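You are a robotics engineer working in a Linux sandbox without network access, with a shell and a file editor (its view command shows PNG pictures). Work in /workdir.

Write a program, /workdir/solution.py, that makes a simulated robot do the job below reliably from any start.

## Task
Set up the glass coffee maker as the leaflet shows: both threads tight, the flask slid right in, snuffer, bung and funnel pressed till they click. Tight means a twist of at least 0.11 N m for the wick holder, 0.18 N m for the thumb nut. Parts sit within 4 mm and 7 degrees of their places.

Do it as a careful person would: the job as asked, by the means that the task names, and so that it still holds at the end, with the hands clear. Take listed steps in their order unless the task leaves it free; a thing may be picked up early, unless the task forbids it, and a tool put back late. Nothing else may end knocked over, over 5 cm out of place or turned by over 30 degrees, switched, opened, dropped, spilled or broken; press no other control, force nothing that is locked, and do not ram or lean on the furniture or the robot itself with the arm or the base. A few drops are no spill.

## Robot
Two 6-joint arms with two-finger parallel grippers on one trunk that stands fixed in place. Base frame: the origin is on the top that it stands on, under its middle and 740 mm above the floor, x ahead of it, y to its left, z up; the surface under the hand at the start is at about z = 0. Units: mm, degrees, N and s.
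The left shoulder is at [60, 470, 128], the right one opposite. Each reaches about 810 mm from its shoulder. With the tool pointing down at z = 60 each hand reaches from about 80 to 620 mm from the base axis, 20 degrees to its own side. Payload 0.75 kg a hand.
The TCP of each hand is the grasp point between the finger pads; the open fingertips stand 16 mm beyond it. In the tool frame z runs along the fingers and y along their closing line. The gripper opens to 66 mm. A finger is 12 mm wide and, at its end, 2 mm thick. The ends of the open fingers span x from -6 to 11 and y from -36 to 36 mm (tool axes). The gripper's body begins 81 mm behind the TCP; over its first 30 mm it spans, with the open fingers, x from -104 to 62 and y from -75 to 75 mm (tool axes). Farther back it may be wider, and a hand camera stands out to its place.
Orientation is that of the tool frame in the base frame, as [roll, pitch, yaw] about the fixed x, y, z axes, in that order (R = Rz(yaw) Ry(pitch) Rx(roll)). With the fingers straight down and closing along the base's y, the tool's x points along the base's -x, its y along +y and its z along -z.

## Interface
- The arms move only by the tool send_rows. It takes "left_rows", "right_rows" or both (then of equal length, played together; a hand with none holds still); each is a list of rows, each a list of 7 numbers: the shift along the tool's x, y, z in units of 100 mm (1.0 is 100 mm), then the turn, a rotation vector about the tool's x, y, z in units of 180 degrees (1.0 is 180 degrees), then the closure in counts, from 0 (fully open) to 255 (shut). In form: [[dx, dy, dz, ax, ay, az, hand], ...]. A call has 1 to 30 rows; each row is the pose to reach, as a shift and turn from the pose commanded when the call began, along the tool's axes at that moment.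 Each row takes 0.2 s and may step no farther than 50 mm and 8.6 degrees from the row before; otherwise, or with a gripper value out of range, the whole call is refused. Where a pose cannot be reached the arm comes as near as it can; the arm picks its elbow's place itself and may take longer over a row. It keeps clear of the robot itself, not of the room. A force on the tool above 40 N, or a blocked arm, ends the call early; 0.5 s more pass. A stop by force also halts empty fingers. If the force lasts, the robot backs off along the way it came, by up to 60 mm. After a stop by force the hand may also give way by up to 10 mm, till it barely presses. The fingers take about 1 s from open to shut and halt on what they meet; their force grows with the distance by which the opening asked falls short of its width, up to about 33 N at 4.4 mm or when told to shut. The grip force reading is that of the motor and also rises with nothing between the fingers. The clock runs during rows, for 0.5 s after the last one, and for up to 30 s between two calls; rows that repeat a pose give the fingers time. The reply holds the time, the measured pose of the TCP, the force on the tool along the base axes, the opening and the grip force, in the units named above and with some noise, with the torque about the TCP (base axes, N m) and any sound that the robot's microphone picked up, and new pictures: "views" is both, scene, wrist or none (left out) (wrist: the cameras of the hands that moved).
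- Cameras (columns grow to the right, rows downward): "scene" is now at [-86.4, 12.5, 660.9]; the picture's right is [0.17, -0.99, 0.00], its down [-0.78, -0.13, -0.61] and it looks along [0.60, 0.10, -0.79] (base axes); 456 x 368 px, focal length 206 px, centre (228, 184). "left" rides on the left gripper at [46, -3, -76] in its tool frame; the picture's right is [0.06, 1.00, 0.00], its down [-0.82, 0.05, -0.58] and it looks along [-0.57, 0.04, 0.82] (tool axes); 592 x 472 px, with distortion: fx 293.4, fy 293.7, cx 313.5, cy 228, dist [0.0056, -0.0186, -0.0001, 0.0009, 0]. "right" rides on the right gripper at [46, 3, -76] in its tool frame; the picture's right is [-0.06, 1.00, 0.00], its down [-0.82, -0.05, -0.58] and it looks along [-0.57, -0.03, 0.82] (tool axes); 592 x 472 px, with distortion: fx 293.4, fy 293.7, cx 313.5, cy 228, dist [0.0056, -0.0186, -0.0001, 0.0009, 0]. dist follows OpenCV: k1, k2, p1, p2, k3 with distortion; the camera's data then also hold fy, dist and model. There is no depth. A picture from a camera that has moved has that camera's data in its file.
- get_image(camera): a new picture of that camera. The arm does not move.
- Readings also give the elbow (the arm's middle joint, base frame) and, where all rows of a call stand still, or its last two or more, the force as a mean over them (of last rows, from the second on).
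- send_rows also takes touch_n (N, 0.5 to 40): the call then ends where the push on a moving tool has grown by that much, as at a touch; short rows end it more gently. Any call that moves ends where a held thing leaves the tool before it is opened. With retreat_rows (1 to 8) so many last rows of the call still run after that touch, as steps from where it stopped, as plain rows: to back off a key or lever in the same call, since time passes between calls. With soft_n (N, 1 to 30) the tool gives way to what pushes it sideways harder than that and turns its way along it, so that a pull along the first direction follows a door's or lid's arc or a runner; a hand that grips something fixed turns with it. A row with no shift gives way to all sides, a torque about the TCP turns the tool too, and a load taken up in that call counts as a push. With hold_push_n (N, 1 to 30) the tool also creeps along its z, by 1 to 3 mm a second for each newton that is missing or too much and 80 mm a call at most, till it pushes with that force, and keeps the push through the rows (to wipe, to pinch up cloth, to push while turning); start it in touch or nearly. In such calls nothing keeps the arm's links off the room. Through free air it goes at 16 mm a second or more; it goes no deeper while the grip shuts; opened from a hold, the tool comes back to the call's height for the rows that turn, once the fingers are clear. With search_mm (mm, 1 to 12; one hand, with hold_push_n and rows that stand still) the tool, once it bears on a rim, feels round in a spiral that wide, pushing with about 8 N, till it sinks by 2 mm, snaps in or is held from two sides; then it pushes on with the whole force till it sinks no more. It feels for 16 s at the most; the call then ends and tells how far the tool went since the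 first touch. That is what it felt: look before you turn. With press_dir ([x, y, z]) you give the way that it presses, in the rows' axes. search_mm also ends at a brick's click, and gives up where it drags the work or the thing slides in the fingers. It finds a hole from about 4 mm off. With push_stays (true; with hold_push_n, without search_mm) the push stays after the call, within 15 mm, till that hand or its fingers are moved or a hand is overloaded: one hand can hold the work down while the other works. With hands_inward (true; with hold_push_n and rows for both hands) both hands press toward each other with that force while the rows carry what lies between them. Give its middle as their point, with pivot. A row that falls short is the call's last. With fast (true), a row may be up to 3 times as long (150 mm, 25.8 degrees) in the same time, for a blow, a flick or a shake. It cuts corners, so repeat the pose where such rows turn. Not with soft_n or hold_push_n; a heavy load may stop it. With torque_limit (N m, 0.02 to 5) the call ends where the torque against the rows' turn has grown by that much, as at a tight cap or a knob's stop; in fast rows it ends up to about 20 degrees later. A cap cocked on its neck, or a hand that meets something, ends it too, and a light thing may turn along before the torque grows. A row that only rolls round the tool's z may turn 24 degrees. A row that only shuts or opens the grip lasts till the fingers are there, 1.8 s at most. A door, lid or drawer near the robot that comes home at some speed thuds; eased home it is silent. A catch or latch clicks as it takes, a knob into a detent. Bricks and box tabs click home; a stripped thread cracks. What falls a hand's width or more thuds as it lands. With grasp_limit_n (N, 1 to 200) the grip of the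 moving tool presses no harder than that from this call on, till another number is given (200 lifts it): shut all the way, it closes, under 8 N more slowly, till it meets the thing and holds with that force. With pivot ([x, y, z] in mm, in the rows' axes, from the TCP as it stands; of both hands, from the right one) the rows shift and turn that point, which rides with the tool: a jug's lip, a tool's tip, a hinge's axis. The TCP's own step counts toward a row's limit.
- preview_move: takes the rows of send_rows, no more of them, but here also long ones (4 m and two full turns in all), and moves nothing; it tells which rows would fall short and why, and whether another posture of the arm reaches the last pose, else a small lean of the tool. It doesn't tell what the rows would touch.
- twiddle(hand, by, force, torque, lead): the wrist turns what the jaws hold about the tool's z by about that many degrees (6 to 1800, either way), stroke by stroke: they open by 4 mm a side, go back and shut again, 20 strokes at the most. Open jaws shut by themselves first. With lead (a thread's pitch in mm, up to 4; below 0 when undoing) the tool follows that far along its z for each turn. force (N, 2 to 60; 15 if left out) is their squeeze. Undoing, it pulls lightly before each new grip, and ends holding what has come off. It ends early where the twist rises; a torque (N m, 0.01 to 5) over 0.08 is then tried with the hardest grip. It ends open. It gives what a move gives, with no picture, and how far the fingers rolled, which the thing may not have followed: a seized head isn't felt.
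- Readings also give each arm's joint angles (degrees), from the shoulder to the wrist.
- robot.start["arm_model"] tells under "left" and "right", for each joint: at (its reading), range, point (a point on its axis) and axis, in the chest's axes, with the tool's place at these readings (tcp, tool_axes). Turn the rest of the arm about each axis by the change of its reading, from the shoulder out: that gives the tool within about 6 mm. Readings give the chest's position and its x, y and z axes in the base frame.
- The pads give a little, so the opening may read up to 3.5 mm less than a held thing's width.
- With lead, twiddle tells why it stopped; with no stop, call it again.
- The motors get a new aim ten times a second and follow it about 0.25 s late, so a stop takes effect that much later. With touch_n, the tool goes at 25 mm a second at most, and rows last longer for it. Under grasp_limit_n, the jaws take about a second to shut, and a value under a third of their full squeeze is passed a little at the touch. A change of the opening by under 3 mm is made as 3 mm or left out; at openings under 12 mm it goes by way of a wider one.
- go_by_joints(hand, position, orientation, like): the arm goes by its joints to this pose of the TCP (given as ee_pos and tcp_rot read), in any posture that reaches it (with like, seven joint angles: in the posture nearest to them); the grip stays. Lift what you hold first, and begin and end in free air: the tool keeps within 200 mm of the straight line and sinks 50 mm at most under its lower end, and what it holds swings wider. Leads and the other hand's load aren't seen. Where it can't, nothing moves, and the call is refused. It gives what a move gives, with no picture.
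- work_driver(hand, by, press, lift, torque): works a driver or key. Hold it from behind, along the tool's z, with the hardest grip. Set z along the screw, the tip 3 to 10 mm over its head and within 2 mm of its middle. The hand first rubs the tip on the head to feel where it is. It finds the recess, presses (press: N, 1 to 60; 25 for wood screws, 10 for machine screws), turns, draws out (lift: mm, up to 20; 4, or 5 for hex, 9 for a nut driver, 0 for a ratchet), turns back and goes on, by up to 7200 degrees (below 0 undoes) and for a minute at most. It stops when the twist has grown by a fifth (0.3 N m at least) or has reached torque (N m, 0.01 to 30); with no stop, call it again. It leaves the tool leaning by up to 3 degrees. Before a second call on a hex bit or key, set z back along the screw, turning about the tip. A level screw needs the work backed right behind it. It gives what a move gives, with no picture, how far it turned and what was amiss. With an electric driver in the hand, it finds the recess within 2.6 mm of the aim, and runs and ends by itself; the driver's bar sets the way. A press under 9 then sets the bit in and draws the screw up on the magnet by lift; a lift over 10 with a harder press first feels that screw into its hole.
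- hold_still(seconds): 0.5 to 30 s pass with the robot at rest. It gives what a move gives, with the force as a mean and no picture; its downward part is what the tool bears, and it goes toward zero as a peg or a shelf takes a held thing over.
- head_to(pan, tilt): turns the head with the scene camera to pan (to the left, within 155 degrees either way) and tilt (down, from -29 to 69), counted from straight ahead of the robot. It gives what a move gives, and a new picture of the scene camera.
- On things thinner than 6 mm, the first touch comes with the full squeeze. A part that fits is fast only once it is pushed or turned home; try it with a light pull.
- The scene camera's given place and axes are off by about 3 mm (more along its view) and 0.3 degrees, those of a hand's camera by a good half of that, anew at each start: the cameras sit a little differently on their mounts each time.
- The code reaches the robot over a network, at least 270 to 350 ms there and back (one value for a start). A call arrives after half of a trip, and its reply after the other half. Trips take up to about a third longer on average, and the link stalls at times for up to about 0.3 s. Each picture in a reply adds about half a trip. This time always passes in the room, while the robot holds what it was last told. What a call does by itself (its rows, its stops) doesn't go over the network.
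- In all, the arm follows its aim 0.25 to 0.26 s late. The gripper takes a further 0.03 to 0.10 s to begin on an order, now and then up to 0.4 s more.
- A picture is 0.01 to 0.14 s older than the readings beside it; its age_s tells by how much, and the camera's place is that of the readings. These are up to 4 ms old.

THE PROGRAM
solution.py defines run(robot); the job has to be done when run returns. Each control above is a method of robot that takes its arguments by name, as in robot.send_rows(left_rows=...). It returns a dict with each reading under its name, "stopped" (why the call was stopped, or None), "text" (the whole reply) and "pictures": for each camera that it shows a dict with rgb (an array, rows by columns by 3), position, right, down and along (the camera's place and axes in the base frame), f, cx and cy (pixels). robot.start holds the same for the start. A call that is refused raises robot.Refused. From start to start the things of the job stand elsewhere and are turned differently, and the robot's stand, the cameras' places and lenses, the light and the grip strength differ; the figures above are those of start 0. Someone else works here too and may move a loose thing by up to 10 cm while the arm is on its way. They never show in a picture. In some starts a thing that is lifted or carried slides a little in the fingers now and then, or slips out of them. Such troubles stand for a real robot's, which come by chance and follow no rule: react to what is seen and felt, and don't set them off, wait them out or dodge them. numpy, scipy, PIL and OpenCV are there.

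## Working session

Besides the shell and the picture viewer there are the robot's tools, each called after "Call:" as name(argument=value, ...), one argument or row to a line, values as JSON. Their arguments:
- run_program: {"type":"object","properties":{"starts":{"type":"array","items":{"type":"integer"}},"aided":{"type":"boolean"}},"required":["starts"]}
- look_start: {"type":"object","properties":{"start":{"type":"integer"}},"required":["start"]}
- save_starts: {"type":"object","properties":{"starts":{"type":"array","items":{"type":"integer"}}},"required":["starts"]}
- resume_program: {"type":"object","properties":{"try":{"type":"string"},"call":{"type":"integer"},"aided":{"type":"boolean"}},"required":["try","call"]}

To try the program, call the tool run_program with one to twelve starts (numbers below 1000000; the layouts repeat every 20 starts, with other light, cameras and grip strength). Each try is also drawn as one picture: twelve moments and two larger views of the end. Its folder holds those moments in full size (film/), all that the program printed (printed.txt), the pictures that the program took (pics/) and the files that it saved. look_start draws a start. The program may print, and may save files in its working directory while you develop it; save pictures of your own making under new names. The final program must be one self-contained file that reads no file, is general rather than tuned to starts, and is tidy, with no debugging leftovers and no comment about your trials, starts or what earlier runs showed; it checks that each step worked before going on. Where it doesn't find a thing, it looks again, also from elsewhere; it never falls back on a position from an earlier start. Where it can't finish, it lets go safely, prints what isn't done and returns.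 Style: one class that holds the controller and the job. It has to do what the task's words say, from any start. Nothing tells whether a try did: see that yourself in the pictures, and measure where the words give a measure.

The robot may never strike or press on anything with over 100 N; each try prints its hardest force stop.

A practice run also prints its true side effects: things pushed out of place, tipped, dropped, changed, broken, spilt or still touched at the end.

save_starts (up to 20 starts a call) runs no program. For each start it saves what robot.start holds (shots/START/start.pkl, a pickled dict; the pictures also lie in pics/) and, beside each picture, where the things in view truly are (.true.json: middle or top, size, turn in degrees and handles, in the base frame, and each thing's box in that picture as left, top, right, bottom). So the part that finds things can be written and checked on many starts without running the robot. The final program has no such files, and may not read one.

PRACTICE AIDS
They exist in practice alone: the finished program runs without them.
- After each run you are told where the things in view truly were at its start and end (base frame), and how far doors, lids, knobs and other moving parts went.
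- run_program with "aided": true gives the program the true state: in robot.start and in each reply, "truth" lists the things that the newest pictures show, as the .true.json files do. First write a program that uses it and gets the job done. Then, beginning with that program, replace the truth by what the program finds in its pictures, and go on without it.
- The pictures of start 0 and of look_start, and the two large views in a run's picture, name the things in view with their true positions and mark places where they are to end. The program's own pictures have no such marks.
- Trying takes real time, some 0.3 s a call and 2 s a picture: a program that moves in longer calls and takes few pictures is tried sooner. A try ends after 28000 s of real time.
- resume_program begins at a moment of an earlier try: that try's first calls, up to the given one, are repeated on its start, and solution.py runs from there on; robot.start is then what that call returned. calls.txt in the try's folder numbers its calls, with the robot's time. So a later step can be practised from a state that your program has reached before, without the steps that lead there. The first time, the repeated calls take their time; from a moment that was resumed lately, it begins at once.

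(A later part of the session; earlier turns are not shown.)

```bash
cd /workdir && sed -n 1,300p src/e_world.py
```

```text
# ---------------------------------------------------------- what is where

LENS = {"left": "left camera", "right": "right camera", "scene": "scene camera"}
FOOT = {hand: hand + " shoulder" for hand in HANDS}
SLOTS = ([(hand, kind) for hand in HANDS for kind in ("offset", "flex", "drift")]
         + [*LENS.values(), *FOOT.values(), *THINGS])
SLOT = {name: slice(6 * index, 6 * index + 6) for index, name in enumerate(SLOTS)}
PROBES = np.vstack([np.zeros(6 * len(SLOTS)), PROBE * np.eye(6 * len(SLOTS))])
JOINT_DOUBTS = {"offset": (1.2, 1.2, 1.2, 3, 3, 3), "flex": (0, 0.03, 0.03, 0.15, 0.25, 0),
                "drift": (0.07, 0.07, 0.07, 0.15, 0.15, 0.2)}
USUAL_FLEX = np.array([0, -0.03, -0.035, -0.19, -0.3, 0])
LEAFLET_TOP, OVERHANG = (0, 0, 1, 280), 35
ANCHORS = {STAND: ((0, 0, 6), "steel"), BURNER: ((0, 0, 20), "copper"), WICK: ((0, 0, 10), "brass"),
           SNUFFER: ((0, 0, 14), "steel"), BRACKET: ((0, 0, 14), "dark"), NUT: ((0, 0, 16), "brass"),
           FLASK: ((0, 0, 36), "glass"), BUNG: ((0, 0, 18), "red"), FUNNEL: ((0, 0, 160), "glass"),
           ROD: ((0, 0, 48), "white"), LID: ((0, 0, 10), "dark"), RACK: ((50, 0, 64), "white"),
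           FULL_RACK: ((-30, 0, 150), "glass")}
SPAN = {name: norm(SKINS[name] - anchor).max() for name, (anchor, _) in ANCHORS.items()}
LEAST_FIT = {FLASK: 0.45, FUNNEL: 0.4, RACK: 0.37, FULL_RACK: 0.35}
PLAIN_FIT, SURE = 0.57, 13
SLIP = np.array([2, 0.3, 2, 1, 4, 1])
NOWHERE = shift(0, 0, -5000)
SIGHT_STEPS = np.r_[1.5, 2.5, np.arange(4, 30, 2), np.arange(30, 300, 4)]


def anchor_of(name, poses):
    return moved(poses, ANCHORS[name][0])


def reach_for(view, name):
    """How far off a camera can tell a thing from others."""
    return 380 if GIRTH[name] < 16 else view.reach


class CoffeeMakerJob:
    """Keeps track of arms and parts in one Kalman filter, moves the arms and does the job."""

    def __init__(self, robot):
        self.robot, self.mishaps = robot, (RuntimeError, ValueError, robot.Refused)
        self.random = np.random.default_rng(0)
        self.shoulder = {hand: np.array(robot.start["arm_model"][hand]["point"][1]) + robot.start["chest position"]
                         for hand in HANDS}
        self.read_tool, self.joints, self.gap = {}, {}, {}
        self.order, self.slack = dict.fromkeys(HANDS, 0), {}
        self.opening = {hand: WIDEST for hand in HANDS}
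        self.parent, self.base, self.wood = {}, {}, {}
        self.lost, self.tumbled = set(THINGS).difference(IN_RACK), set()
        self.sides = (-560, 560)
        self.table = prism([(x, y) for x in (-50, 380) for y in (-340, 340)])
        self.leaflet = np.vstack([self.table + [0, 0, 0, 20], LEAFLET_TOP])  # till it is found it may be anywhere
        self.daring, self.heard = 0, ""
        self.turned, self.tightness = dict.fromkeys(THREADS, 0), dict.fromkeys(THREADS, 0)
        self.bias = np.zeros(6 * len(SLOTS))
        self.doubt = np.zeros((len(self.bias),) * 2)
        self.read(robot.start)
        for hand in HANDS:
            self.resync(hand)
            self.put(FOOT[hand], None, shift(self.shoulder[hand]), (2, 2, 2, 0.15, 0.15, 0))
            self.put(LENS[hand], hand, inv(self.read_tool[hand]) @ lens_pose(robot.start["pictures"][hand]),
                     (1.8, 1.8, 2.5, 0.18, 0.18, 0.18))
            self.bias[SLOT[hand, "flex"]] = USUAL_FLEX
            for kind, doubts in JOINT_DOUBTS.items():
                self.doubt[SLOT[hand, kind], SLOT[hand, kind]] = np.diag(np.square(doubts))
        for name in THINGS:
            self.put(name, RACK if name in IN_RACK else None, IN_RACK.get(name, NOWHERE), (1, 1, 0.5, 0.7, 0.7, 0))

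    # ------------------------------------------------------------- filter

    def put(self, name, parent, pose, doubts, frame=np.eye(4)):
        """Place a thing anew, with these standard deviations."""
        self.parent[name], self.base[name] = parent, pose
        self.doubt[SLOT[name]] = self.doubt[:, SLOT[name]] = 0
        self.loosen(name, doubts, frame)

    def lose(self, name):
        """Note that a part has gone down near where it was, and may lie any way."""
        self.put(name, None, resting(name, self.pose(name)), np.zeros(6))
        self.lost.add(name)
        self.tumbled.add(name)

    def loosen(self, name, doubts, frame=np.eye(4)):
        """Allow that a thing has moved, along and about the axes of a frame that is given in its own."""
        self.doubt[SLOT[name], SLOT[name]] += scatter(doubts, frame)

    def forget_drift(self, hand, turned):
        """What is known of an arm's small local errors fades as it moves."""
        slot, kept = SLOT[hand, "drift"], np.exp(-np.abs(turned * JOINT_EFFORT).sum() / 50)
        self.bias[slot] *= kept
        self.doubt[slot] *= kept
        self.doubt[:, slot] *= kept
        self.doubt[slot, slot] += (1 - kept ** 2) * np.diag(np.square(JOINT_DOUBTS["drift"]))

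    def true_links(self, hand, joints, errors=PROBES[0]):
        offset, flex, drift = ((self.bias + errors)[..., SLOT[hand, kind]] for kind in JOINT_DOUBTS)
        frames = links(np.zeros(3), joints + offset + drift + flex * own_weight(joints))
        return self.pose(FOOT[hand], errors)[..., None, :, :] @ frames

    def tool_at(self, hand, joints):
        return self.true_links(hand, joints)[..., 6, :, :]

    def solve(self, hand, pose):
        """The joint readings at which the tool truly has a pose."""
        offset, flex, drift = (self.bias[SLOT[hand, kind]] for kind in JOINT_DOUBTS)
        joints = inverse(np.zeros(3), inv(self.base[FOOT[hand]]) @ pose) - offset - drift
        return joints - flex * own_weight(joints)

    def pose(self, name, errors=PROBES[0]):
        if name is None:
            return np.eye(4)
        if name in HANDS:
            return self.true_links(name, self.joints[name], errors)[..., 6, :, :]
        own = self.base[name] if errors.ndim == 1 else self.base[name] @ nudge(errors[:, SLOT[name]])
        return self.pose(self.parent[name], errors) @ own

    def within(self, frame, name):
        return inv(self.pose(frame)) @ self.pose(name)

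    def relation(self, frame, name, errors=0):
        """A thing's pose in a frame, and how that varies with all that is in doubt."""
        poses = inv(self.pose(frame, PROBES + errors)) @ self.pose(name, PROBES + errors)
        return poses[0], six_of(inv(poses[0]) @ poses[1:]).T / PROBE

    def attach(self, name, parent):
        """From now on a thing moves with another."""
        self.base[name], slope = self.relation(parent, name)
        self.parent[name] = parent
        self.doubt[SLOT[name]] = slope @ self.doubt
        self.doubt[:, SLOT[name]] = self.doubt @ slope.T

    def learn(self, frame, name, pose, weight, pull=np.zeros(6), noise=np.zeros((6, 6))):
        """Take in that a thing has about this pose in a frame; weight and pull are those of the measurement's cost."""
        errors = 0 * self.bias
        for _ in range(3):
            expected, slope = self.relation(frame, name, errors)
            gain = self.doubt @ slope.T @ inv(np.eye(6) + weight @ (slope @ self.doubt @ slope.T + noise))
            errors = gain @ (pull + weight @ (six_of(inv(expected) @ pose) + slope @ errors))
        self.doubt -= gain @ weight @ slope @ self.doubt
        self.doubt = (self.doubt + self.doubt.T) / 2
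        self.bias += errors
        for thing in self.base:
            self.base[thing] = self.base[thing] @ nudge(errors[SLOT[thing]])
            self.bias[SLOT[thing]] = 0

    def pin(self, name, parent, pose, doubts, frame=np.eye(4)):
        """Take in that a thing rests on another with this pose."""
        self.attach(name, parent)
        self.learn(parent, name, pose, inv(scatter(doubts, frame)))

    def known(self, name):
        return not any(name in self.family(lost) for lost in self.lost)

    def held(self, hand):
        return next((name for name in THINGS if self.parent.get(name) == hand), None)

    def family(self, name):
        """A part and all that sits on it."""
        return [name] + [member for child in THINGS if self.parent.get(child) == name for member in self.family(child)]

    # ------------------------------------------------------------- seeing

    def view(self, camera, picture=None):
        """A picture, with the robot marked in it and the colour of the table's wood."""
        view = view_of(LENS[camera], picture or self.robot.get_image(camera=camera)["pictures"][camera])
        into = inv(self.pose(view.camera))
        pieces, balls = [], [FIXED_BALLS]
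        for hand in HANDS:
            pieces += list(carry(into @ self.pose(hand), finger_slices(self.gap[hand])))
            balls += [np.column_stack(self.limbs(hand, self.joints[hand]))] * (hand != camera)
        balls = np.vstack(balls)
        cover_with(view, pieces, np.c_[carry(into, balls[:, :3]), balls[:, 3]], 2 if camera == "scene" else 4)
        points = plan_points().reshape(-1, 3)
        points = points[beyond(self.table, points) < 0]
        cells, shown = cells_of(view, carry(into, points))
        hues = view.hues[cells][shown]
        woody = hues[(hues[:, 1] > 0.08) & (hues[:, 1] < 0.35) & (hues[:, 2] > 0.22)]
        if len(woody) > max(300, len(hues) / 3) or not self.wood:
            self.wood[camera] = np.median(woody, 0)
        view.wood = self.wood.get(camera, self.wood.get("scene"))
        view.reach = 1100 if camera == "scene" else 520
        return view

    def squash(self, name):
        """The linear map by which the fingers flatten the rubber bung, in its own axes."""
        hand = self.parent.get(name)
        if name != BUNG or hand not in HANDS:
            return np.eye(3)
        across = self.within(name, hand)[:3, 1]
        return np.eye(3) - np.outer(across, across) * max(1 - (self.gap[hand] + 1) / STEPS[name].width, 0)

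    def neighbours(self, name, pose):
        """The shapes of the things that may hide one with this pose, in its frame."""
        return [placed(SHAPES[other], inv(pose) @ self.pose(other)) for other in THINGS
                if other != name and norm((self.pose(other) - pose)[:3, 3]) < BULK[name] + BULK[other] + 80]

    def model(self, view, name, pose, others=(), count=400):
        """The edges and the painted spots of a thing that a camera sees when the thing has this pose before it."""
        squash = self.squash(name)
        eye = inv(squash) @ inv(pose)[:3, 3]
        step = max(2.5 * norm(eye - HULLS[name]).min() / view.focal[0], 0.8)
        points, normals = contour(SHAPES[name], eye, min(step, GIRTH[name] / 3))
        spots, outward, paints = skin(name, 4)
        front = np.flatnonzero((outward * unit(eye - spots)).sum(1) > 0.3)
        opaque = [[body for body in shape if body.paint != "glass"] for shape in (SHAPES[name], *others)]

        def in_sight(points, most):
            pixels = project(view, carry(pose, points))
            chosen = np.flatnonzero((np.abs(pixels - view.centre) < np.add(view.centre, 60)).all(1))
            chosen = self.random.permutation(chosen)[:2 * most]
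            ways = eye - points[chosen]
            rays = points[chosen, None] + unit(ways)[:, None] * np.minimum(SIGHT_STEPS, norm(ways)[:, None])[..., None]
            free = np.ones(len(chosen), bool)
            for shape in opaque:
                free[free] = distance_to(shape, rays[free]).min(1) > -0.5
            return chosen[free][:most]

        edges, painted = in_sight(points, count), front[in_sight(spots[front], 20 + count // 5)]
        return SimpleNamespace(points=points[edges] @ squash, normals=unit(normals[edges] @ inv(squash)),
                               spots=spots[painted] @ squash, paints=paints[painted])

    def fit_fingers(self, hand):
        """Find how a hand's camera sits, from where it sees the open fingers."""
        view = self.view(hand)
        view.cover[1:-1, 1:-1] = UNCOVERED
        prior, slope = self.relation(view.camera, hand)
        model, spread = fingertip_model(inv(prior)[:3, 3]), slope @ self.doubt @ slope.T
        fit = snap(view, model, search(view, model, prior, spread, self.random), prior, spread)
        if fit.fit > 0.7:
            self.learn(view.camera, hand, fit.pose, fit.weight, fit.pull, scatter((0.3, 0.2, 0.5, 0.2, 0.2, 0.2)))

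    def slip(self, name, scale):
        """The covariance of how far a held part may have slid in the fingers."""
        hand = self.parent[name]
        return scatter(scale * SLIP, inv(self.within(hand, name)) @ PAD) if hand in HANDS else 0

    def sight(self, view, name):
        """Seek a thing in a picture near where it is thought to be and learn from it; None if that is unclear.

        A held part is also sought farther off, and taken to have slid if it fits much better there.
        """
        prior, slope = self.relation(view.camera, name)
        others = self.neighbours(name, self.pose(name))
        model = self.model(view, name, prior, others)
        if cells_of(view, carry(prior, model.points))[1].sum() < 24:
            return None
        middle = model.points.mean(0)
        ray, size = middle - inv(prior)[:3, 3], np.sqrt(np.mean(norm(model.points - middle) ** 2))
        blur = 0.12 + 0.15 * norm(ray) / view.focal[0]
        noise = scatter(blur * np.array([1, 1, norm(ray) / size, 80 / size, 80 / size, 60 / size]), facing(middle, ray))
        best, slid = None, 0
        for scale in (0, 1, 3) if self.parent[name] in HANDS else (0,):
            spread = slope @ self.doubt @ slope.T + noise + self.slip(name, scale)
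            pose = search(view, model, prior, spread, self.random)
            outline = self.model(view, name, pose, others)
            fit = snap(view, outline, pose, prior, spread) if len(outline.points) >= 24 else None
            if fit and fit.shown >= 24 and (not best or fit.fit > 1.15 * best.fit):
                best, slid = fit, scale
                self.last = fit, outline, evidence(view, outline, fit.pose[None])[0], prior, spread, scale
        if not best or best.fit < 0.8 * LEAST_FIT.get(name, PLAIN_FIT):
            return False if best and best.fit < 0.35 else None
        self.allow_slip(name, slid)
        self.learn(view.camera, name, best.pose, best.weight, best.pull, noise)
        return True

    def allow_slip(self, name, scale):
        self.doubt[SLOT[name], SLOT[name]] += self.slip(name, scale)

    def look(self, camera):
        """Take a picture, sight what it should show and seek in it what is missing."""
        view = self.view(camera)
        hulls = {name: carry(self.within(view.camera, name), HULLS[name])
                 for name in THINGS if name not in self.lost & self.tumbled or self.parent[name]}
        share = {name: (cells_of(view, hull)[1] & (norm(hull) < view.reach)).mean() for name, hull in hulls.items()}
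        names = sorted(filter(share.get, share), key=lambda name: -share[name] * BULK[name] / norm(hulls[name]).mean())
        before, trials = (self.bias, self.doubt, self.base), []
        for first in range(min(len(names), 3) or 1):
            self.bias, self.doubt, self.base = (store.copy() for store in before)
            verdicts = {name: self.sight(view, name) for name in names[first:] + names[:first]}
            seen = [name for name in verdicts if verdicts[name]]
            absent = [name for name in verdicts if verdicts[name] is False and share[name] > 0.7]
            trials.append((seen, absent, self.bias, self.doubt, self.base))
            if len(absent) < max(len(seen), 1):  # else the first may have been moved and misled the rest
                break
        view.seen, view.absent, self.bias, self.doubt, self.base = max(trials, key=lambda trial: len(trial[0]))
        self.lost = self.lost.union(name for name in view.absent if self.parent[name] is None).difference(view.seen)
        view.seen += self.find(view)
        return view

    def survey_table(self, view):
        """Find the table's edges, square to the robot, and the leaflet, the one big thing on it."""
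        points = plan_points()
        xs, ys = points[0, :, 0], points[:, 0, 1]
        cells, shown = cells_of(view, carry(inv(self.pose(view.camera)), points))
        light, red, yellow = np.moveaxis((view.hues - view.wood)[cells], -1, 0)
        pale = shown & (yellow + 0.15 * np.clip(light, -0.7, 0.3) < -0.19)
        wood, ahead = shown & ~pale & (red > -0.12), (xs > 200) & (xs < 380)
        self.sides = ys[wood[:, ahead].sum(1) > 0.6 * shown[:, ahead].sum(1)][[0, -1]]
        seen = wood.sum(0) > 30
        tones = np.interp(xs, xs[seen], np.ma.median(np.ma.array(light - 2 * red, mask=~wood), 0)[seen])
```

```bash
cd /workdir && sed -n 301,440p src/e_world.py; cat src/g_survey.py
```

```text
        steps = np.convolve(np.pad(tones, 8, "edge"), np.sign(np.arange(-8, 9)) / 8, "valid")
        edges = [xs[(sense * steps * beside).argmax()] if (sense * steps * beside).max() > 0.2 else end
                 for sense, beside, end in ((-1, xs < -30, xs[0]), (1, xs > 250, xs[-1]))]
        self.table = prism([(x, y) for x in edges for y in self.sides])
        pale = np.uint8(pale & (beyond(self.table, points) < -10))
        pales, woods = (cv2.blur(np.float32(mask), (29, 29)) for mask in (pale, wood))
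        near = cv2.dilate(np.uint8((pales > 0.2) & (pales > 5 * woods)), np.ones((37, 37)))
        hidden = points[cv2.morphologyEx(pale & near, cv2.MORPH_OPEN, np.ones((7, 7))) > 0]
        self.leaflet = np.array([(0, 0, 1, NOWHERE[2, 3])])
        if len(hidden):
            self.leaflet = np.vstack([prism(hidden) + [0, 0, 0, 10], LEAFLET_TOP])
        if len(hidden) and beyond(self.table, hidden).max() < -25 < hidden[:, 0].min():
            self.leaflet = np.vstack([self.leaflet, wedge(hidden, self.pose(view.camera)[:3, 3], LEAFLET_TOP[3])])

    def table_points(self, pitch):
        """A grid over the table, without the leaflet's place."""
        grid = plan_points(pitch).reshape(-1, 3)
        return grid[(beyond(self.table, grid) < 0) & (beyond(self.leaflet, grid) > 10)]

    def shape_of(self, name):
        """The shape by which a missing thing is sought."""
        return FULL_RACK if name == RACK == self.parent[FUNNEL] else name

    def seats(self, name):
        """Where a part that has tumbled may have dropped in, upright."""
        seats = [(STEPS[name].base, STEPS[name].seat)] + [(RACK, IN_RACK.get(name))] * (name in IN_RACK)
        return [self.pose(base) @ seat for base, seat in seats]

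    def propped(self, name, points):
        """Whether a thing with its anchor over some points of the table may have tumbled onto another."""
        others = np.vstack([carry(self.pose(other), HULLS[other]) for other in THINGS if other != name])
        return (cdist(points[:, :2], others[:, :2]).min(1) < SPAN[name] + 8) & (name in self.tumbled)

    def landed(self, view, name, pose):
        """A pose, moved along the line of sight till the thing just clears the table and its neighbours."""
        shifts = np.outer(np.arange(-15, 26), unit(self.pose(view.camera)[:3, 3] - anchor_of(name, pose)))
        points = carry(pose, HULLS[name]) + shifts[:, None]
        rooms = [distance_to(shape, carry(inv(pose), points)) + 2 for shape in self.neighbours(name, pose)]
        return shift(shifts[np.min([points[..., 2], *rooms], (0, 2)).clip(max=-0.5).argmax()]) @ pose

    def candidates(self, view, name, reach):
        """The likeliest places of a thing on the table, each with its evidence."""
        into, height = inv(self.pose(view.camera)), self.pose(view.camera)[2, 3]
        pitch = np.clip(GIRTH[name] / 5, 2.5, 6) * np.clip(height / 300, 0.6, 1)
        grid = self.table_points(pitch)
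        grid = grid[norm(carry(into, grid)) < reach]
        telling = cv2.GaussianBlur(likeness(view, ANCHORS[name][1]), (0, 0), 0.7 * pitch * view.focal[0] / height)
        rests, found = LEANS[name] if name in self.tumbled else (0,), []
        for lean in [*rests, *(odd for odd in range(0, 181, 30) if np.abs(np.subtract(rests, odd)).min() > 14)]:
            rest = resting(name, spin(Y, lean))
            turns = spin(Z, np.arange(0, 360, 10 if name in ANGULAR or tipped(rest) else 360)) @ rest
            cells, shown = cells_of(view, carry(into, grid + anchor_of(name, rest) * UP))
            likely = grid[shown & (telling[cells] > 0.08)]
            likely = likely if lean in rests else likely[self.propped(name, likely)]
            likely = self.random.permutation(likely)[:(60000 if lean in rests else 20000) // len(turns)]
            poses = np.vstack([shift(likely - anchor_of(name, turn) * [1, 1, 0]) @ turn for turn in turns])
            count = 8 if name not in self.tumbled else 4 if lean in rests else 2
            found += [self.weigh(view, name, pose, pitch) for pose in self.shortlist(view, name, poses, count)]
        return found

    def shortlist(self, view, name, poses, count):
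        """A few of some poses, unlike each other, that a picture speaks for most."""
        ahead, anchors = inv(self.pose(view.camera)) @ poses, anchor_of(name, poses)
        eyes = inv(ahead)[:, :3, 3]
        aspects = np.round(unit(eyes) * 3) @ [1, 7, 49]
        scores, best = np.zeros(len(poses)), []
        for aspect in set(aspects):
            own = np.flatnonzero(aspects == aspect)
            model = self.model(view, name, ahead[own[norm(eyes[own] - eyes[own].mean(0)).argmin()]], count=50)
            scores[own] = np.concatenate([evidence(view, model, ahead[own[first:first + 2000]])
                                          for first in range(0, len(own), 2000)])
        while len(best) < count and scores.max(initial=0) > 0:
            best.append(scores.argmax())
            alike = np.abs(poses[:, :3, :3] - poses[best[-1], :3, :3]).max((1, 2)) < 0.3
            scores[alike & (norm(anchors - anchors[best[-1]]) < 0.2 * GIRTH[name] + 12)] = 0
        return poses[best]

    def judge(self, view, name, pose, doubt, askew=0, others=()):
        """How sure it is that a thing lies near a pose, and its best pose there."""
        camera, anchor, yaw = self.pose(view.camera), anchor_of(name, pose), 6 * (name in ANGULAR or tipped(pose))
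        prior = inv(camera) @ pose
        spread = (scatter([doubt, doubt, 1, askew, askew, max(askew, yaw)], inv(pose) @ shift(anchor))
                  + scatter([0, 0, askew / 2, 0, 0, 0], inv(pose) @ facing(anchor, camera[:3, 3] - anchor)))
        model = self.model(view, name, prior, others, 200)
        if len(model.points) < 8:
            return 0, pose
        fit = snap(view, model, search(view, model, prior, spread, self.random), prior, spread)
        sureness = evidence(view, model, fit.pose[None])[0] * fit.fit * (fit.fit > LEAST_FIT.get(name, PLAIN_FIT))
        return sureness * (2 if name in (RACK, FULL_RACK, FUNNEL) else 1), camera @ fit.pose

    def weigh(self, view, name, pose, doubt):
        """The evidence for a thing lying near a pose, flat on the table or propped on another, and its best pose."""
        flat = self.judge(view, name, pose, doubt)
        if not self.propped(name, anchor_of(name, pose)[None])[0]:
            return flat
        askew = self.judge(view, name, pose, doubt, min(200 / SPAN[name], 10))[1]
        sureness, askew = self.judge(view, name, self.landed(view, name, askew), 1, 2)
        fair = at_rest(name, self.landed(view, name, flat[1]), 4) and flat[0] >= 0.85 * sureness
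        return flat if fair else (0.9 * sureness, askew)

    def blot(self, view, names):
        """Let the patches of a picture that known things explain count for nothing else, unless a part may lie on them."""
        for name in set(names).difference([STAND, RACK] if self.lost & self.tumbled else []):
            pose = self.within(view.camera, name)
            pixels = project(view, carry(pose, SKINS[name])).round().astype(int)
            for pixel in pixels[(np.abs(pixels) < 1000).all(1)]:
                cv2.circle(view.cover, pixel.tolist(), int(2.5 * view.focal[0] / norm(pose[:3, 3])) + 1, 0, -1)

    def place(self, view, name, pose):
        """Take a missing thing to lie where a picture shows it."""
        askew, level, camera = 1.5 * tipped(pose), level_frame(pose), self.pose(view.camera)
        if name in self.tumbled and not at_rest(name, pose, 3):
            self.put(name, view.camera, inv(camera) @ pose, (3, 3, 3, 4, 4, 4), shift(ANCHORS[name][0]))
            self.attach(name, None)
        else:
            self.put(name, view.camera, inv(camera) @ pose,
                     (3, 3, 3, 1 + askew, 1 + askew, 3 * (name in ANGULAR or tipped(pose))), level)
            self.pin(name, None, resting(name, pose), np.add((FREE, FREE, 0.3, 0.2, 0.2, FREE), askew), level)
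        self.lost.remove(name)

    def find(self, view):
        """Place those missing things that a picture shows, the surest first; gives their names.

        The head's camera is too far off to tell how a thing lies that has tumbled.
        """
        names = [name for name in THINGS if name in self.lost - (self.tumbled if view.camera == LENS["scene"] else set())]
        finds = [(name, *self.judge(view, name, seat, 2, 1, self.neighbours(name, seat)))
                 for name in names if name in self.tumbled for seat in self.seats(name)]
        self.blot(view, filter(self.known, THINGS) if names else ())
        finds += [(name, *find) for name in names
                  for find in self.candidates(view, self.shape_of(name), reach_for(view, name))]
        found = []
        while finds := [find for find in finds if find[1] > SURE]:
            name, _, pose = max(finds, key=lambda find: find[1])
            self.place(view, name, pose)
            found += [member for member in self.family(name) if self.sight(view, member)]
            self.blot(view, self.family(name))
            finds = [(other, self.judge(view, self.shape_of(other), at, 1)[0] if norm((at - pose)[:2, 3]) < 250 else score, at)
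                     for other, score, at in finds if other != name]
        return found

    # ---------------------------------------------------------- searching

    def park(self, hand):
        """Raise a hand over its own side of the table."""
        inward = -np.sign(self.shoulder[hand][1])
        poses = unchart(self.shoulder[hand], np.array([(inward * azimuth, radius, 280, 0, 0, 20)
                                                       for azimuth in (10, 30) for radius in (330, 400)]))
        if norm(self.pose(hand)[:3, 3] - poses[:, :3, 3]).min() > 40:
            self.go_to_best(hand, poses, self.trouble(hand, poses[:, None]) + np.arange(len(poses)))

    def peer(self, hand, point, distance, elevation, across=np.zeros(3), partner=None):
        """Give a hand's camera a free view of a point from about this far and high, and across a direction."""
        headings, tilts = np.mgrid[-180:180:15, -45:76:10].reshape(2, -1)
        lens, poses, costs = self.base[LENS[hand]], [], []
        for stretch in (1, 1.25, 1.6):
            sightline = carry(lens, np.outer(np.linspace(0, stretch * distance, 21), unit(np.array([0, -0.28, 1]))))
            tools = shift(point) @ spin(Z, headings) @ spin(Y, 180 - tilts) @ shift(-sightline[-1])
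            rays = unit(moved(tools, lens[:3, 3]) - point)
            riders = np.vstack([self.riders(hand), np.c_[sightline[2:15], np.zeros(13)]])
            poses.append(tools)
            costs.append(self.trouble(hand, tools[:, None], riders=riders, partner=partner) + 30 * (stretch - 1)
                         + np.abs(np.degrees(np.arcsin(rays[:, 2])) - elevation) / 3 + 25 * (rays @ across) ** 2
                         + norm((self.solve(hand, tools) - self.joints[hand]) * JOINT_EFFORT) / 30)
        self.go_to_best(hand, np.vstack(poses), np.concatenate(costs))
        return self.look(hand)

    def overlook(self, point, distance):
        """Look down at a point with a hand, as a rule the nearer one."""
        hand = "left" if point[1] > 10 * self.daring * self.random.normal() else "right"
        self.park(OTHER[hand])
        self.grip(hand, WIDEST)
        return self.peer(hand, point, distance, 70)

    def haunts(self, name):
        """Points at which to look for a thing: where it was, where the head may see it, then all of the table."""
        for hand in HANDS:
            self.park(hand)
        view, shape = self.look("scene"), self.shape_of(name)
        guesses = sorted(self.candidates(view, shape, view.reach), key=lambda guess: -guess[0])
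        poses = [self.pose(name)] * bool(self.pose(name)[2, 3] > -100) + [pose for _, pose in guesses[:4]]
        spots = [anchor_of(name, pose) for pose in poses + (self.seats(name) if name in self.tumbled else [])]
        sweep = self.table_points(60)
        sweep = sweep[np.min([norm(sweep - shoulder * [1, 1, 0]) for shoulder in self.shoulder.values()], 0) > 130]
        return np.array(spots + sorted(sweep, key=lambda spot: norm(spot - (spots or sweep)[0])))

    def seek(self, name):
        """Make sure that a thing's place is known; how one lies that has tumbled is settled from close by."""
        if self.known(name):
            return
        root = next(lost for lost in self.lost if name in self.family(lost))
        if self.daring and root in LEANS:
            self.tumbled.add(root)
        spots = self.haunts(root)
        while len(spots) and not self.known(name):
            spot, spots = spots[0], spots[1:]
            with suppress(RuntimeError):
                view = self.overlook(spot, 380 - spot[2] if self.lost & {STAND, FLASK, FUNNEL, RACK} else 280)
                ahead = carry(inv(self.pose(view.camera)), spots[:, None] + 25 * np.vstack([np.eye(3), -np.eye(2, 3)]))
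                spots = spots[~(cells_of(view, ahead)[1] & (norm(ahead) < reach_for(view, root))).all(1)]
                if root in self.tumbled - self.lost and self.parent[root] is None:
                    self.lost.add(root)
                    self.overlook(anchor_of(root, self.pose(root)), 140 + SPAN[root])
        if not self.known(name):
            raise RuntimeError(f"the {name} is nowhere to be seen")

    def survey(self, camera):
        """Take in the table with the head's camera, the arms out of the way."""
        self.read(self.robot.head_to(pan=0, tilt=66))
        self.put(LENS[camera], None, lens_pose(self.reply["pictures"][camera]), (3, 3, 5, 0.3, 0.3, 0.3))
        for hand in HANDS:
            self.park(hand)
        view = self.view(camera)
        self.survey_table(view)
        self.find(view)
        for hand in HANDS:
            self.fit_fingers(hand)

    def calibrate(self, name):
        """Let both hands' cameras look at one thing and all round it, which tells how their arms truly stand."""
        for hand in HANDS:
            self.seek(name)
            self.park(OTHER[hand])
            self.peer(hand, self.pose(name)[:3, 3], 380, 60)
```

```bash
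cd /workdir && cat src/f_motion.py
```

```text
    # ------------------------------------------------------------- moving

    def read(self, reply):
        self.reply = reply
        self.heard += "".join(line for line in reply["text"].splitlines() if "heard" in line)
        for hand in HANDS:
            pose = shift(reply[hand + "_ee_pos"])
            pose[:3, :3] = Rotation.from_euler("xyz", reply[hand + "_tcp_rot"], degrees=True).as_matrix()
            joints = inverse(self.shoulder[hand], pose)
            self.forget_drift(hand, joints - self.joints.get(hand, joints))
            self.read_tool[hand], self.joints[hand], self.gap[hand] = pose, joints, reply[hand + "_finger_gap"]

    def resync(self, hand, trust=1.0):
        """Take the arm to be at rest and unloaded, so that its reading tells its order."""
        told = self.joints[hand] - SAG * own_weight(self.joints[hand])
        self.order[hand], self.slack[hand] = trust * told + (1 - trust) * self.order[hand], np.zeros(6)

    def send(self, hand, orders, **options):
        """Play joint orders as rows; true if they ran to their end."""
        ends = np.vstack([self.order[hand], orders])
        tools = links(self.shoulder[hand], ends)[:, 6]
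        steps = six_of(inv(tools[:-1]) @ tools[1:])
        counts = np.maximum(norm(steps[:, :3]) / 42, norm(steps[:, 3:]) / 7.5).astype(int) + 1
        orders = np.vstack([np.linspace(a, b, count + 1)[1:] for a, b, count in zip(ends, ends[1:], counts)])
        closure = round(255 * (1 - self.opening[hand] / WIDEST))
        for first in range(0, len(orders), 30):
            batch = np.vstack([self.order[hand], orders[first:first + 30]])
            poses = links(self.shoulder[hand], batch)[:, 6]
            steps = six_of(inv(poses[0]) @ poses[1:]) / np.repeat([100, 180], 3)
            self.read(self.robot.send_rows(**{hand + "_rows": [[*step, closure] for step in steps.tolist()]}, **options))
            self.order[hand] = batch[-1]
            halted = self.reply["stopped"] or "out of reach" in self.reply["text"]
            if halted:
                self.resync(hand)
            self.mind_load(hand)
            if halted:
                return False
        return True

    def mind_load(self, hand):
        """Notice when the fingers have shut on nothing."""
        name = self.held(hand)
        if name and self.gap[hand] < 1:
            self.lose(name)
            raise RuntimeError(f"the {name} slipped out of the fingers")

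    def grip(self, hand, opening):
        opening = min(opening, WIDEST)
        if opening != self.opening[hand]:
            self.opening[hand] = opening
            self.send(hand, self.order[hand][None])

    def orders_for(self, hand, path):
        """The orders that make the joints' readings go on from the first of a path despite friction and sag."""
        at, orders = path[0], []
        for joints, drag in zip(path[1:], friction(path[1:])):
            moving = np.abs(joints - at) > 0.04
            self.slack[hand] = np.where(moving, drag * np.sign(joints - at), self.slack[hand])
            at = np.where(moving, joints, at)
            orders.append(at + self.slack[hand])
        return np.array(orders) - SAG * own_weight(path[1:])

    def drive(self, hand, path):
        """Follow a path of joint readings through free air, and ease off at its end so that the arm does not creep."""
        orders = self.orders_for(hand, np.vstack([self.joints[hand], path]))
        if not self.send(hand, np.vstack([orders, orders[[-1, -1, -1]], orders[-1] - self.slack[hand]])):
            raise RuntimeError(f"the {hand} arm was stopped: {self.reply['stopped'] or 'out of reach'}")
        self.resync(hand, 0.6)

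    def glide(self, hand, goal, step=8.0):
        """Go straight to a pose."""
        self.drive(hand, self.solve(hand, line(self.pose(hand), goal, step, 3)))

    def inch(self, hand, goal, tip, force=None):
        """Take a short step, in which stiff joints with little to do leave it to the wrist to place the tip.

        With a force the tip may bear on something; without, what the step misses by is made up for in the next.
        """
        joints, frames = self.joints[hand], self.true_links(hand, self.joints[hand])
        origin, axes = np.hsplit(twists(frames), 2)
        effects = np.hstack([np.radians(origin + np.cross(axes, moved(frames[6], tip))), axes]).T
        turn = self.solve(hand, goal) - joints
        busy = np.abs(turn) >= LEAST_TURN
        target = joints + np.linalg.pinv(effects * busy) @ effects @ turn
        self.slack[hand] = self.slack[hand] * busy
        orders = self.orders_for(hand, np.array([joints, target, target]))
        if not self.send(hand, orders + (0 if force is None else self.bearing(hand, joints, force, tip))):
            raise RuntimeError(f"the {hand} arm was stopped: {self.reply['stopped'] or 'out of reach'}")
        if force is None:
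            self.order[hand] = self.order[hand] + 0.4 * (self.joints[hand] - target)

    def feed(self, hand, goal, onward, tip=PAD[:3, 3], push=None, stride=2.4):
        """Steer a point of the tool along a line to its goal, through free air or as far as a push takes it.

        Gives how far it fell short.
        """
        def remaining():
            return (moved(goal, tip) - moved(self.pose(hand), tip)) @ onward

        whole, force, stalls = remaining(), 0, 0
        for _ in range(int(whole / stride) + (3 if push is None else 10)):
            left = remaining()
            if left < 0.9 or stalls == 2:
                break
            step = left / max(round(left / (stride if whole - left < 20 or left < 12 else 6)), 1)
            self.inch(hand, shift((step - left) * onward) @ goal, tip, push and force * onward)
            lag = step - left + remaining()
            if push:
                stalls = (stalls + 1) * (force == push and step - lag < 0.4)
                force = np.clip(force + 0.8 * lag, 0, push)
        return remaining()

    def settle(self, hand, goal, within=1.2):
        """Bring the pads to a pose that they are near."""
        for _ in range(3):
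            if norm((goal @ PAD - self.pose(hand) @ PAD)[:3, 3]) > within:
                self.inch(hand, goal, PAD[:3, 3])

    def bearing(self, hand, joints, force, tip=PAD[:3, 3]):
        """What to add to the joints' orders so that a point of the tool exerts a force."""
        frames = self.true_links(hand, joints)
        return COMPLIANCE * joint_torques(frames, moved(frames[..., 6, :, :], tip), force)

    def press(self, hand, force, tip=PAD[:3, 3], correction=0):
        """Make a point of the tool exert a force from where it is, and no other."""
        joints = self.joints[hand]
        load = self.bearing(hand, joints, force, tip)
        self.slack[hand] = friction(joints) * np.sign(load) * (np.abs(load) > norm(force) / 100)
        order = joints + correction + load + self.slack[hand] - SAG * own_weight(joints)
        self.send(hand, np.linspace(self.order[hand], order, 4)[[1, 2, 3, 3]])

    def follow(self, hand, way):
        """Go along a charted way, slowly at both ends."""
        dense = np.vstack([way[:1]] + [np.linspace(a, b, 41)[1:] for a, b in zip(way, way[1:])])
        tools = unchart(self.shoulder[hand], dense)
        path, steps = self.solve(hand, tools), six_of(inv(tools[:-1]) @ tools[1:])
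        effort = np.max([norm(steps[:, :3]) / 30, norm(steps[:, 3:]) / 6, np.abs(np.diff(path, axis=0)).max(1) / 7], 0)
        gone = np.r_[0, np.cumsum(effort + 1e-9)]
        count = int(gone[-1]) + 4
        pace = np.minimum(np.minimum(np.arange(1, count + 1) / 2, np.arange(count, 0, -1) / 4), 1)
        marks = np.cumsum(pace) / pace.sum() * gone[-1]
        self.drive(hand, np.stack([np.interp(marks, gone, angles) for angles in path.T], -1))

    def sprout(self, hand, roots, goals, freely):
        """Charted poses a random step up from some roots and toward some goals; a load is kept level if it can be."""
        shoulder, empty = self.shoulder[hand], not self.held(hand)
        steps = self.random.normal(size=roots.shape) * [6, 50, 50, 15, 0, 15 * (empty or freely)]
        steps[:, 2] += np.clip(270 - roots[:, 2], -30, 90)
        shoots = roots + steps * self.random.uniform(0, 1.4, (len(roots), 1))
        shares = self.random.uniform(0, 1, roots.shape)
        if empty and self.random.random() < 0.5:
            joints, ends = inverse(shoulder, unchart(shoulder, np.array([shoots, goals])))
            joints = np.clip(joints + (ends - joints) * shares ** 3 / 2, JOINT_LOW + 6, JOINT_HIGH - 6)
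            return chart(shoulder, links(shoulder, joints)[:, 6])
        return shoots + (goals - shoots) * shares ** 4

    def route(self, hand, goal, margin=18.0):
        """Charted corners of a short, clear way to a pose, or None: trees grow from both ends till they meet."""
        shoulder = self.shoulder[hand]
        ends = np.array([chart(shoulder, self.pose(hand)), chart(shoulder, goal)])

        def rooms(charted):
            joints = self.solve(hand, unchart(shoulder, charted))
            return np.minimum(self.clearance(hand, joints).min(1), margin + 4 * joint_room(joints))

        at_ends = rooms(ends)

        def clear(starts, stops):
            """The margin may dwindle toward an end that lies close to something."""
            verdicts = np.ones(len(starts), bool)
            for spacing in (70, 10):
                legs = [np.linspace(a, b, int(norm((b - a) * CHART_SCALE) / spacing) + 3)
                        for a, b in zip(starts[verdicts], stops[verdicts])]
                if legs:
                    path = np.vstack(legs)
                    needed = (at_ends[:, None] - 1 + 0.15 * cdist(ends * CHART_SCALE, path * CHART_SCALE)).min(0)
                    verdicts[verdicts] = np.logical_and.reduceat(rooms(path) >= np.minimum(margin, needed),
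                                                                 np.cumsum([0] + [len(leg) for leg in legs[:-1]]))
            return verdicts

        trees, tried = ([ends[:1]], [ends[1:]]), set()
        for attempt in range(30):
            tips = [np.array([way[-1] for way in tree]) for tree in trees]
            lengths = [np.array([norm(np.diff(way, axis=0) * CHART_SCALE).sum() for way in tree]) for tree in trees]
            cost = cdist(tips[0] * CHART_SCALE, tips[1] * CHART_SCALE) + lengths[0][:, None] + lengths[1]
            cost *= self.random.uniform(1, 1 + attempt / 8, cost.shape)
            pairs = [pair for pair in zip(*np.unravel_index(cost.argsort(None), cost.shape)) if pair not in tried][:24]
            tried.update(pairs)
            first, second = np.array(pairs, int).reshape(-1, 2).T
            for index in np.flatnonzero(clear(tips[0][first], tips[1][second])):
                way, kept = np.vstack([trees[0][first[index]], trees[1][second[index]][::-1]]), [0]
                while kept[-1] < len(way) - 1:
                    later = np.arange(kept[-1] + 1, len(way))
                    kept.append(later[clear(way[[kept[-1]] * len(later)], way[later])].max(initial=later[0]))
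                return way[kept]
            for tree, own, others in zip(trees, tips, tips[::-1]):
                roots = self.random.integers(len(tree), size=16)
                shoots = self.sprout(hand, own[roots], self.random.choice(others, 16), attempt > 6)
                tree += [np.vstack([tree[root], shoot])
                         for root, shoot, fine in zip(roots, shoots, clear(own[roots], shoots)) if fine]
        return None

    def limbs(self, hand, joints, riders=np.zeros((0, 4))):
        """Centres and radii of balls that cover an arm and its hand, and of those that ride on the tool."""
        frames, balls = self.true_links(hand, joints), np.vstack([HAND_BALLS, riders])
        arm = np.stack([moved(frames[..., link, :, :], centre) for link, centre, _ in ARM_BALLS], -2)
        return (np.concatenate([arm, carry(frames[..., 6, :, :], balls[:, :3])], -2),
                np.r_[[radius for _, _, radius in ARM_BALLS], balls[:, 3]])

    def riders(self, hand, gap=None, ignore=()):
        """Balls that cover the fingers and what they hold."""
        load = [carry(self.within(hand, name), HULLS[name]) for name in self.family(hand)[1:] if name not in ignore]
        return np.vstack([finger_balls(self.gap[hand] if gap is None else gap)]
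                         + [np.c_[points, np.ones(len(points))] for points in load])

    def clearance(self, hand, joints, riders=None, ignore=(), partner=None):
        """For each posture and ball of an arm, its room from anything else; the bulky balls keep more.

        The other arm is taken in the postures given as partner, else as it stands.
        """
        centres, radii = self.limbs(hand, joints, self.riders(hand) if riders is None else riders)
        radii[:ARM_END] += 8
        radii[ARM_END:HAND_END] += 2
        inside = np.minimum(centres[..., 1] - self.sides[0], self.sides[1] - centres[..., 1]) + OVERHANG + 8
        room = np.minimum(centres[..., 2], inside) - radii
        things = [(SHAPES[name], self.pose(name), BULK[name], 0) for name in THINGS
                  if name not in (*ignore, *self.family(hand))]
        things += [(TRUNK, np.eye(4), 700, 0)]
        things += [(ARM_BASE, shift(self.shoulder[side] * [1, 1, 0]), 200, ARM_END * (side == hand)) for side in HANDS]
        for solids, pose, size, first in things:
            near = norm(centres - pose[:3, 3]) < size + radii + 30
            near[:, :first] = False
            gaps = distance_to(solids, carry(inv(pose), centres[near])) - radii[np.nonzero(near)[1]]
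            room[near] = np.minimum(room[near], gaps)
        room = np.minimum(room, beyond(self.leaflet, centres) - radii)
        body, upper = slice(ARM_END, HAND_END), slice(0, ARM_END - 6, 2)
        own = norm(centres[:, body, None] - centres[:, None, upper]) - radii[upper]
        room[:, body] = np.minimum(room[:, body], own.min(-1) - radii[body] + 10)
        for posture in [self.joints[OTHER[hand]]] if partner is None else partner:
            others, sizes = self.limbs(OTHER[hand], posture, finger_balls(self.gap[OTHER[hand]]))
            near = norm(centres[..., None, :] - others[[6, 14, ARM_END + 3]]).min(-1) < 280
            apart = (cdist(centres[near], others) - sizes).min(-1) - radii[np.nonzero(near)[1]] - 8
            room[near] = np.minimum(room[near], apart)
        return room

    def trouble(self, hand, poses, **surroundings):
        """For each row of tool poses, how near its worst one comes to a joint's end or to anything else."""
        joints = self.solve(hand, poses)
        slack = joint_room(joints).min(1)
        costs = np.where(slack > 0, 15 * np.exp(-np.abs(slack) / 3), np.inf)
        for first in range(0, (slack > 0).sum(), 50):
            rows = np.flatnonzero(slack > 0)[first:first + 50]
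            room = self.clearance(hand, joints[rows].reshape(-1, 6), **surroundings)
            room[:, HAND_END:] += 5 * (room[:, HAND_END:] > 0)
            room = room.reshape(len(rows), -1)
            costs[rows] += np.where(room.min(1) > 0, np.sqrt((3000 * np.exp(-np.abs(room) / 2.5)).sum(1)), np.inf)
        return costs

    def go_to_best(self, hand, poses, costs):
        """Travel to the cheapest of some poses that a way leads to; gives its index."""
        costs = costs + self.random.normal(size=len(costs)) * self.daring
        for _ in range(4):
            best = costs.argmin()
            if costs[best] == np.inf:
                break
            way = self.route(hand, poses[best])
            if way is not None:
                self.follow(hand, way)
                return best
            costs[norm(six_of(inv(poses[best]) @ poses) * [1, 1, 1, 3, 3, 3]) < 90] = np.inf
        raise RuntimeError(f"no clear way for the {hand} arm")
```

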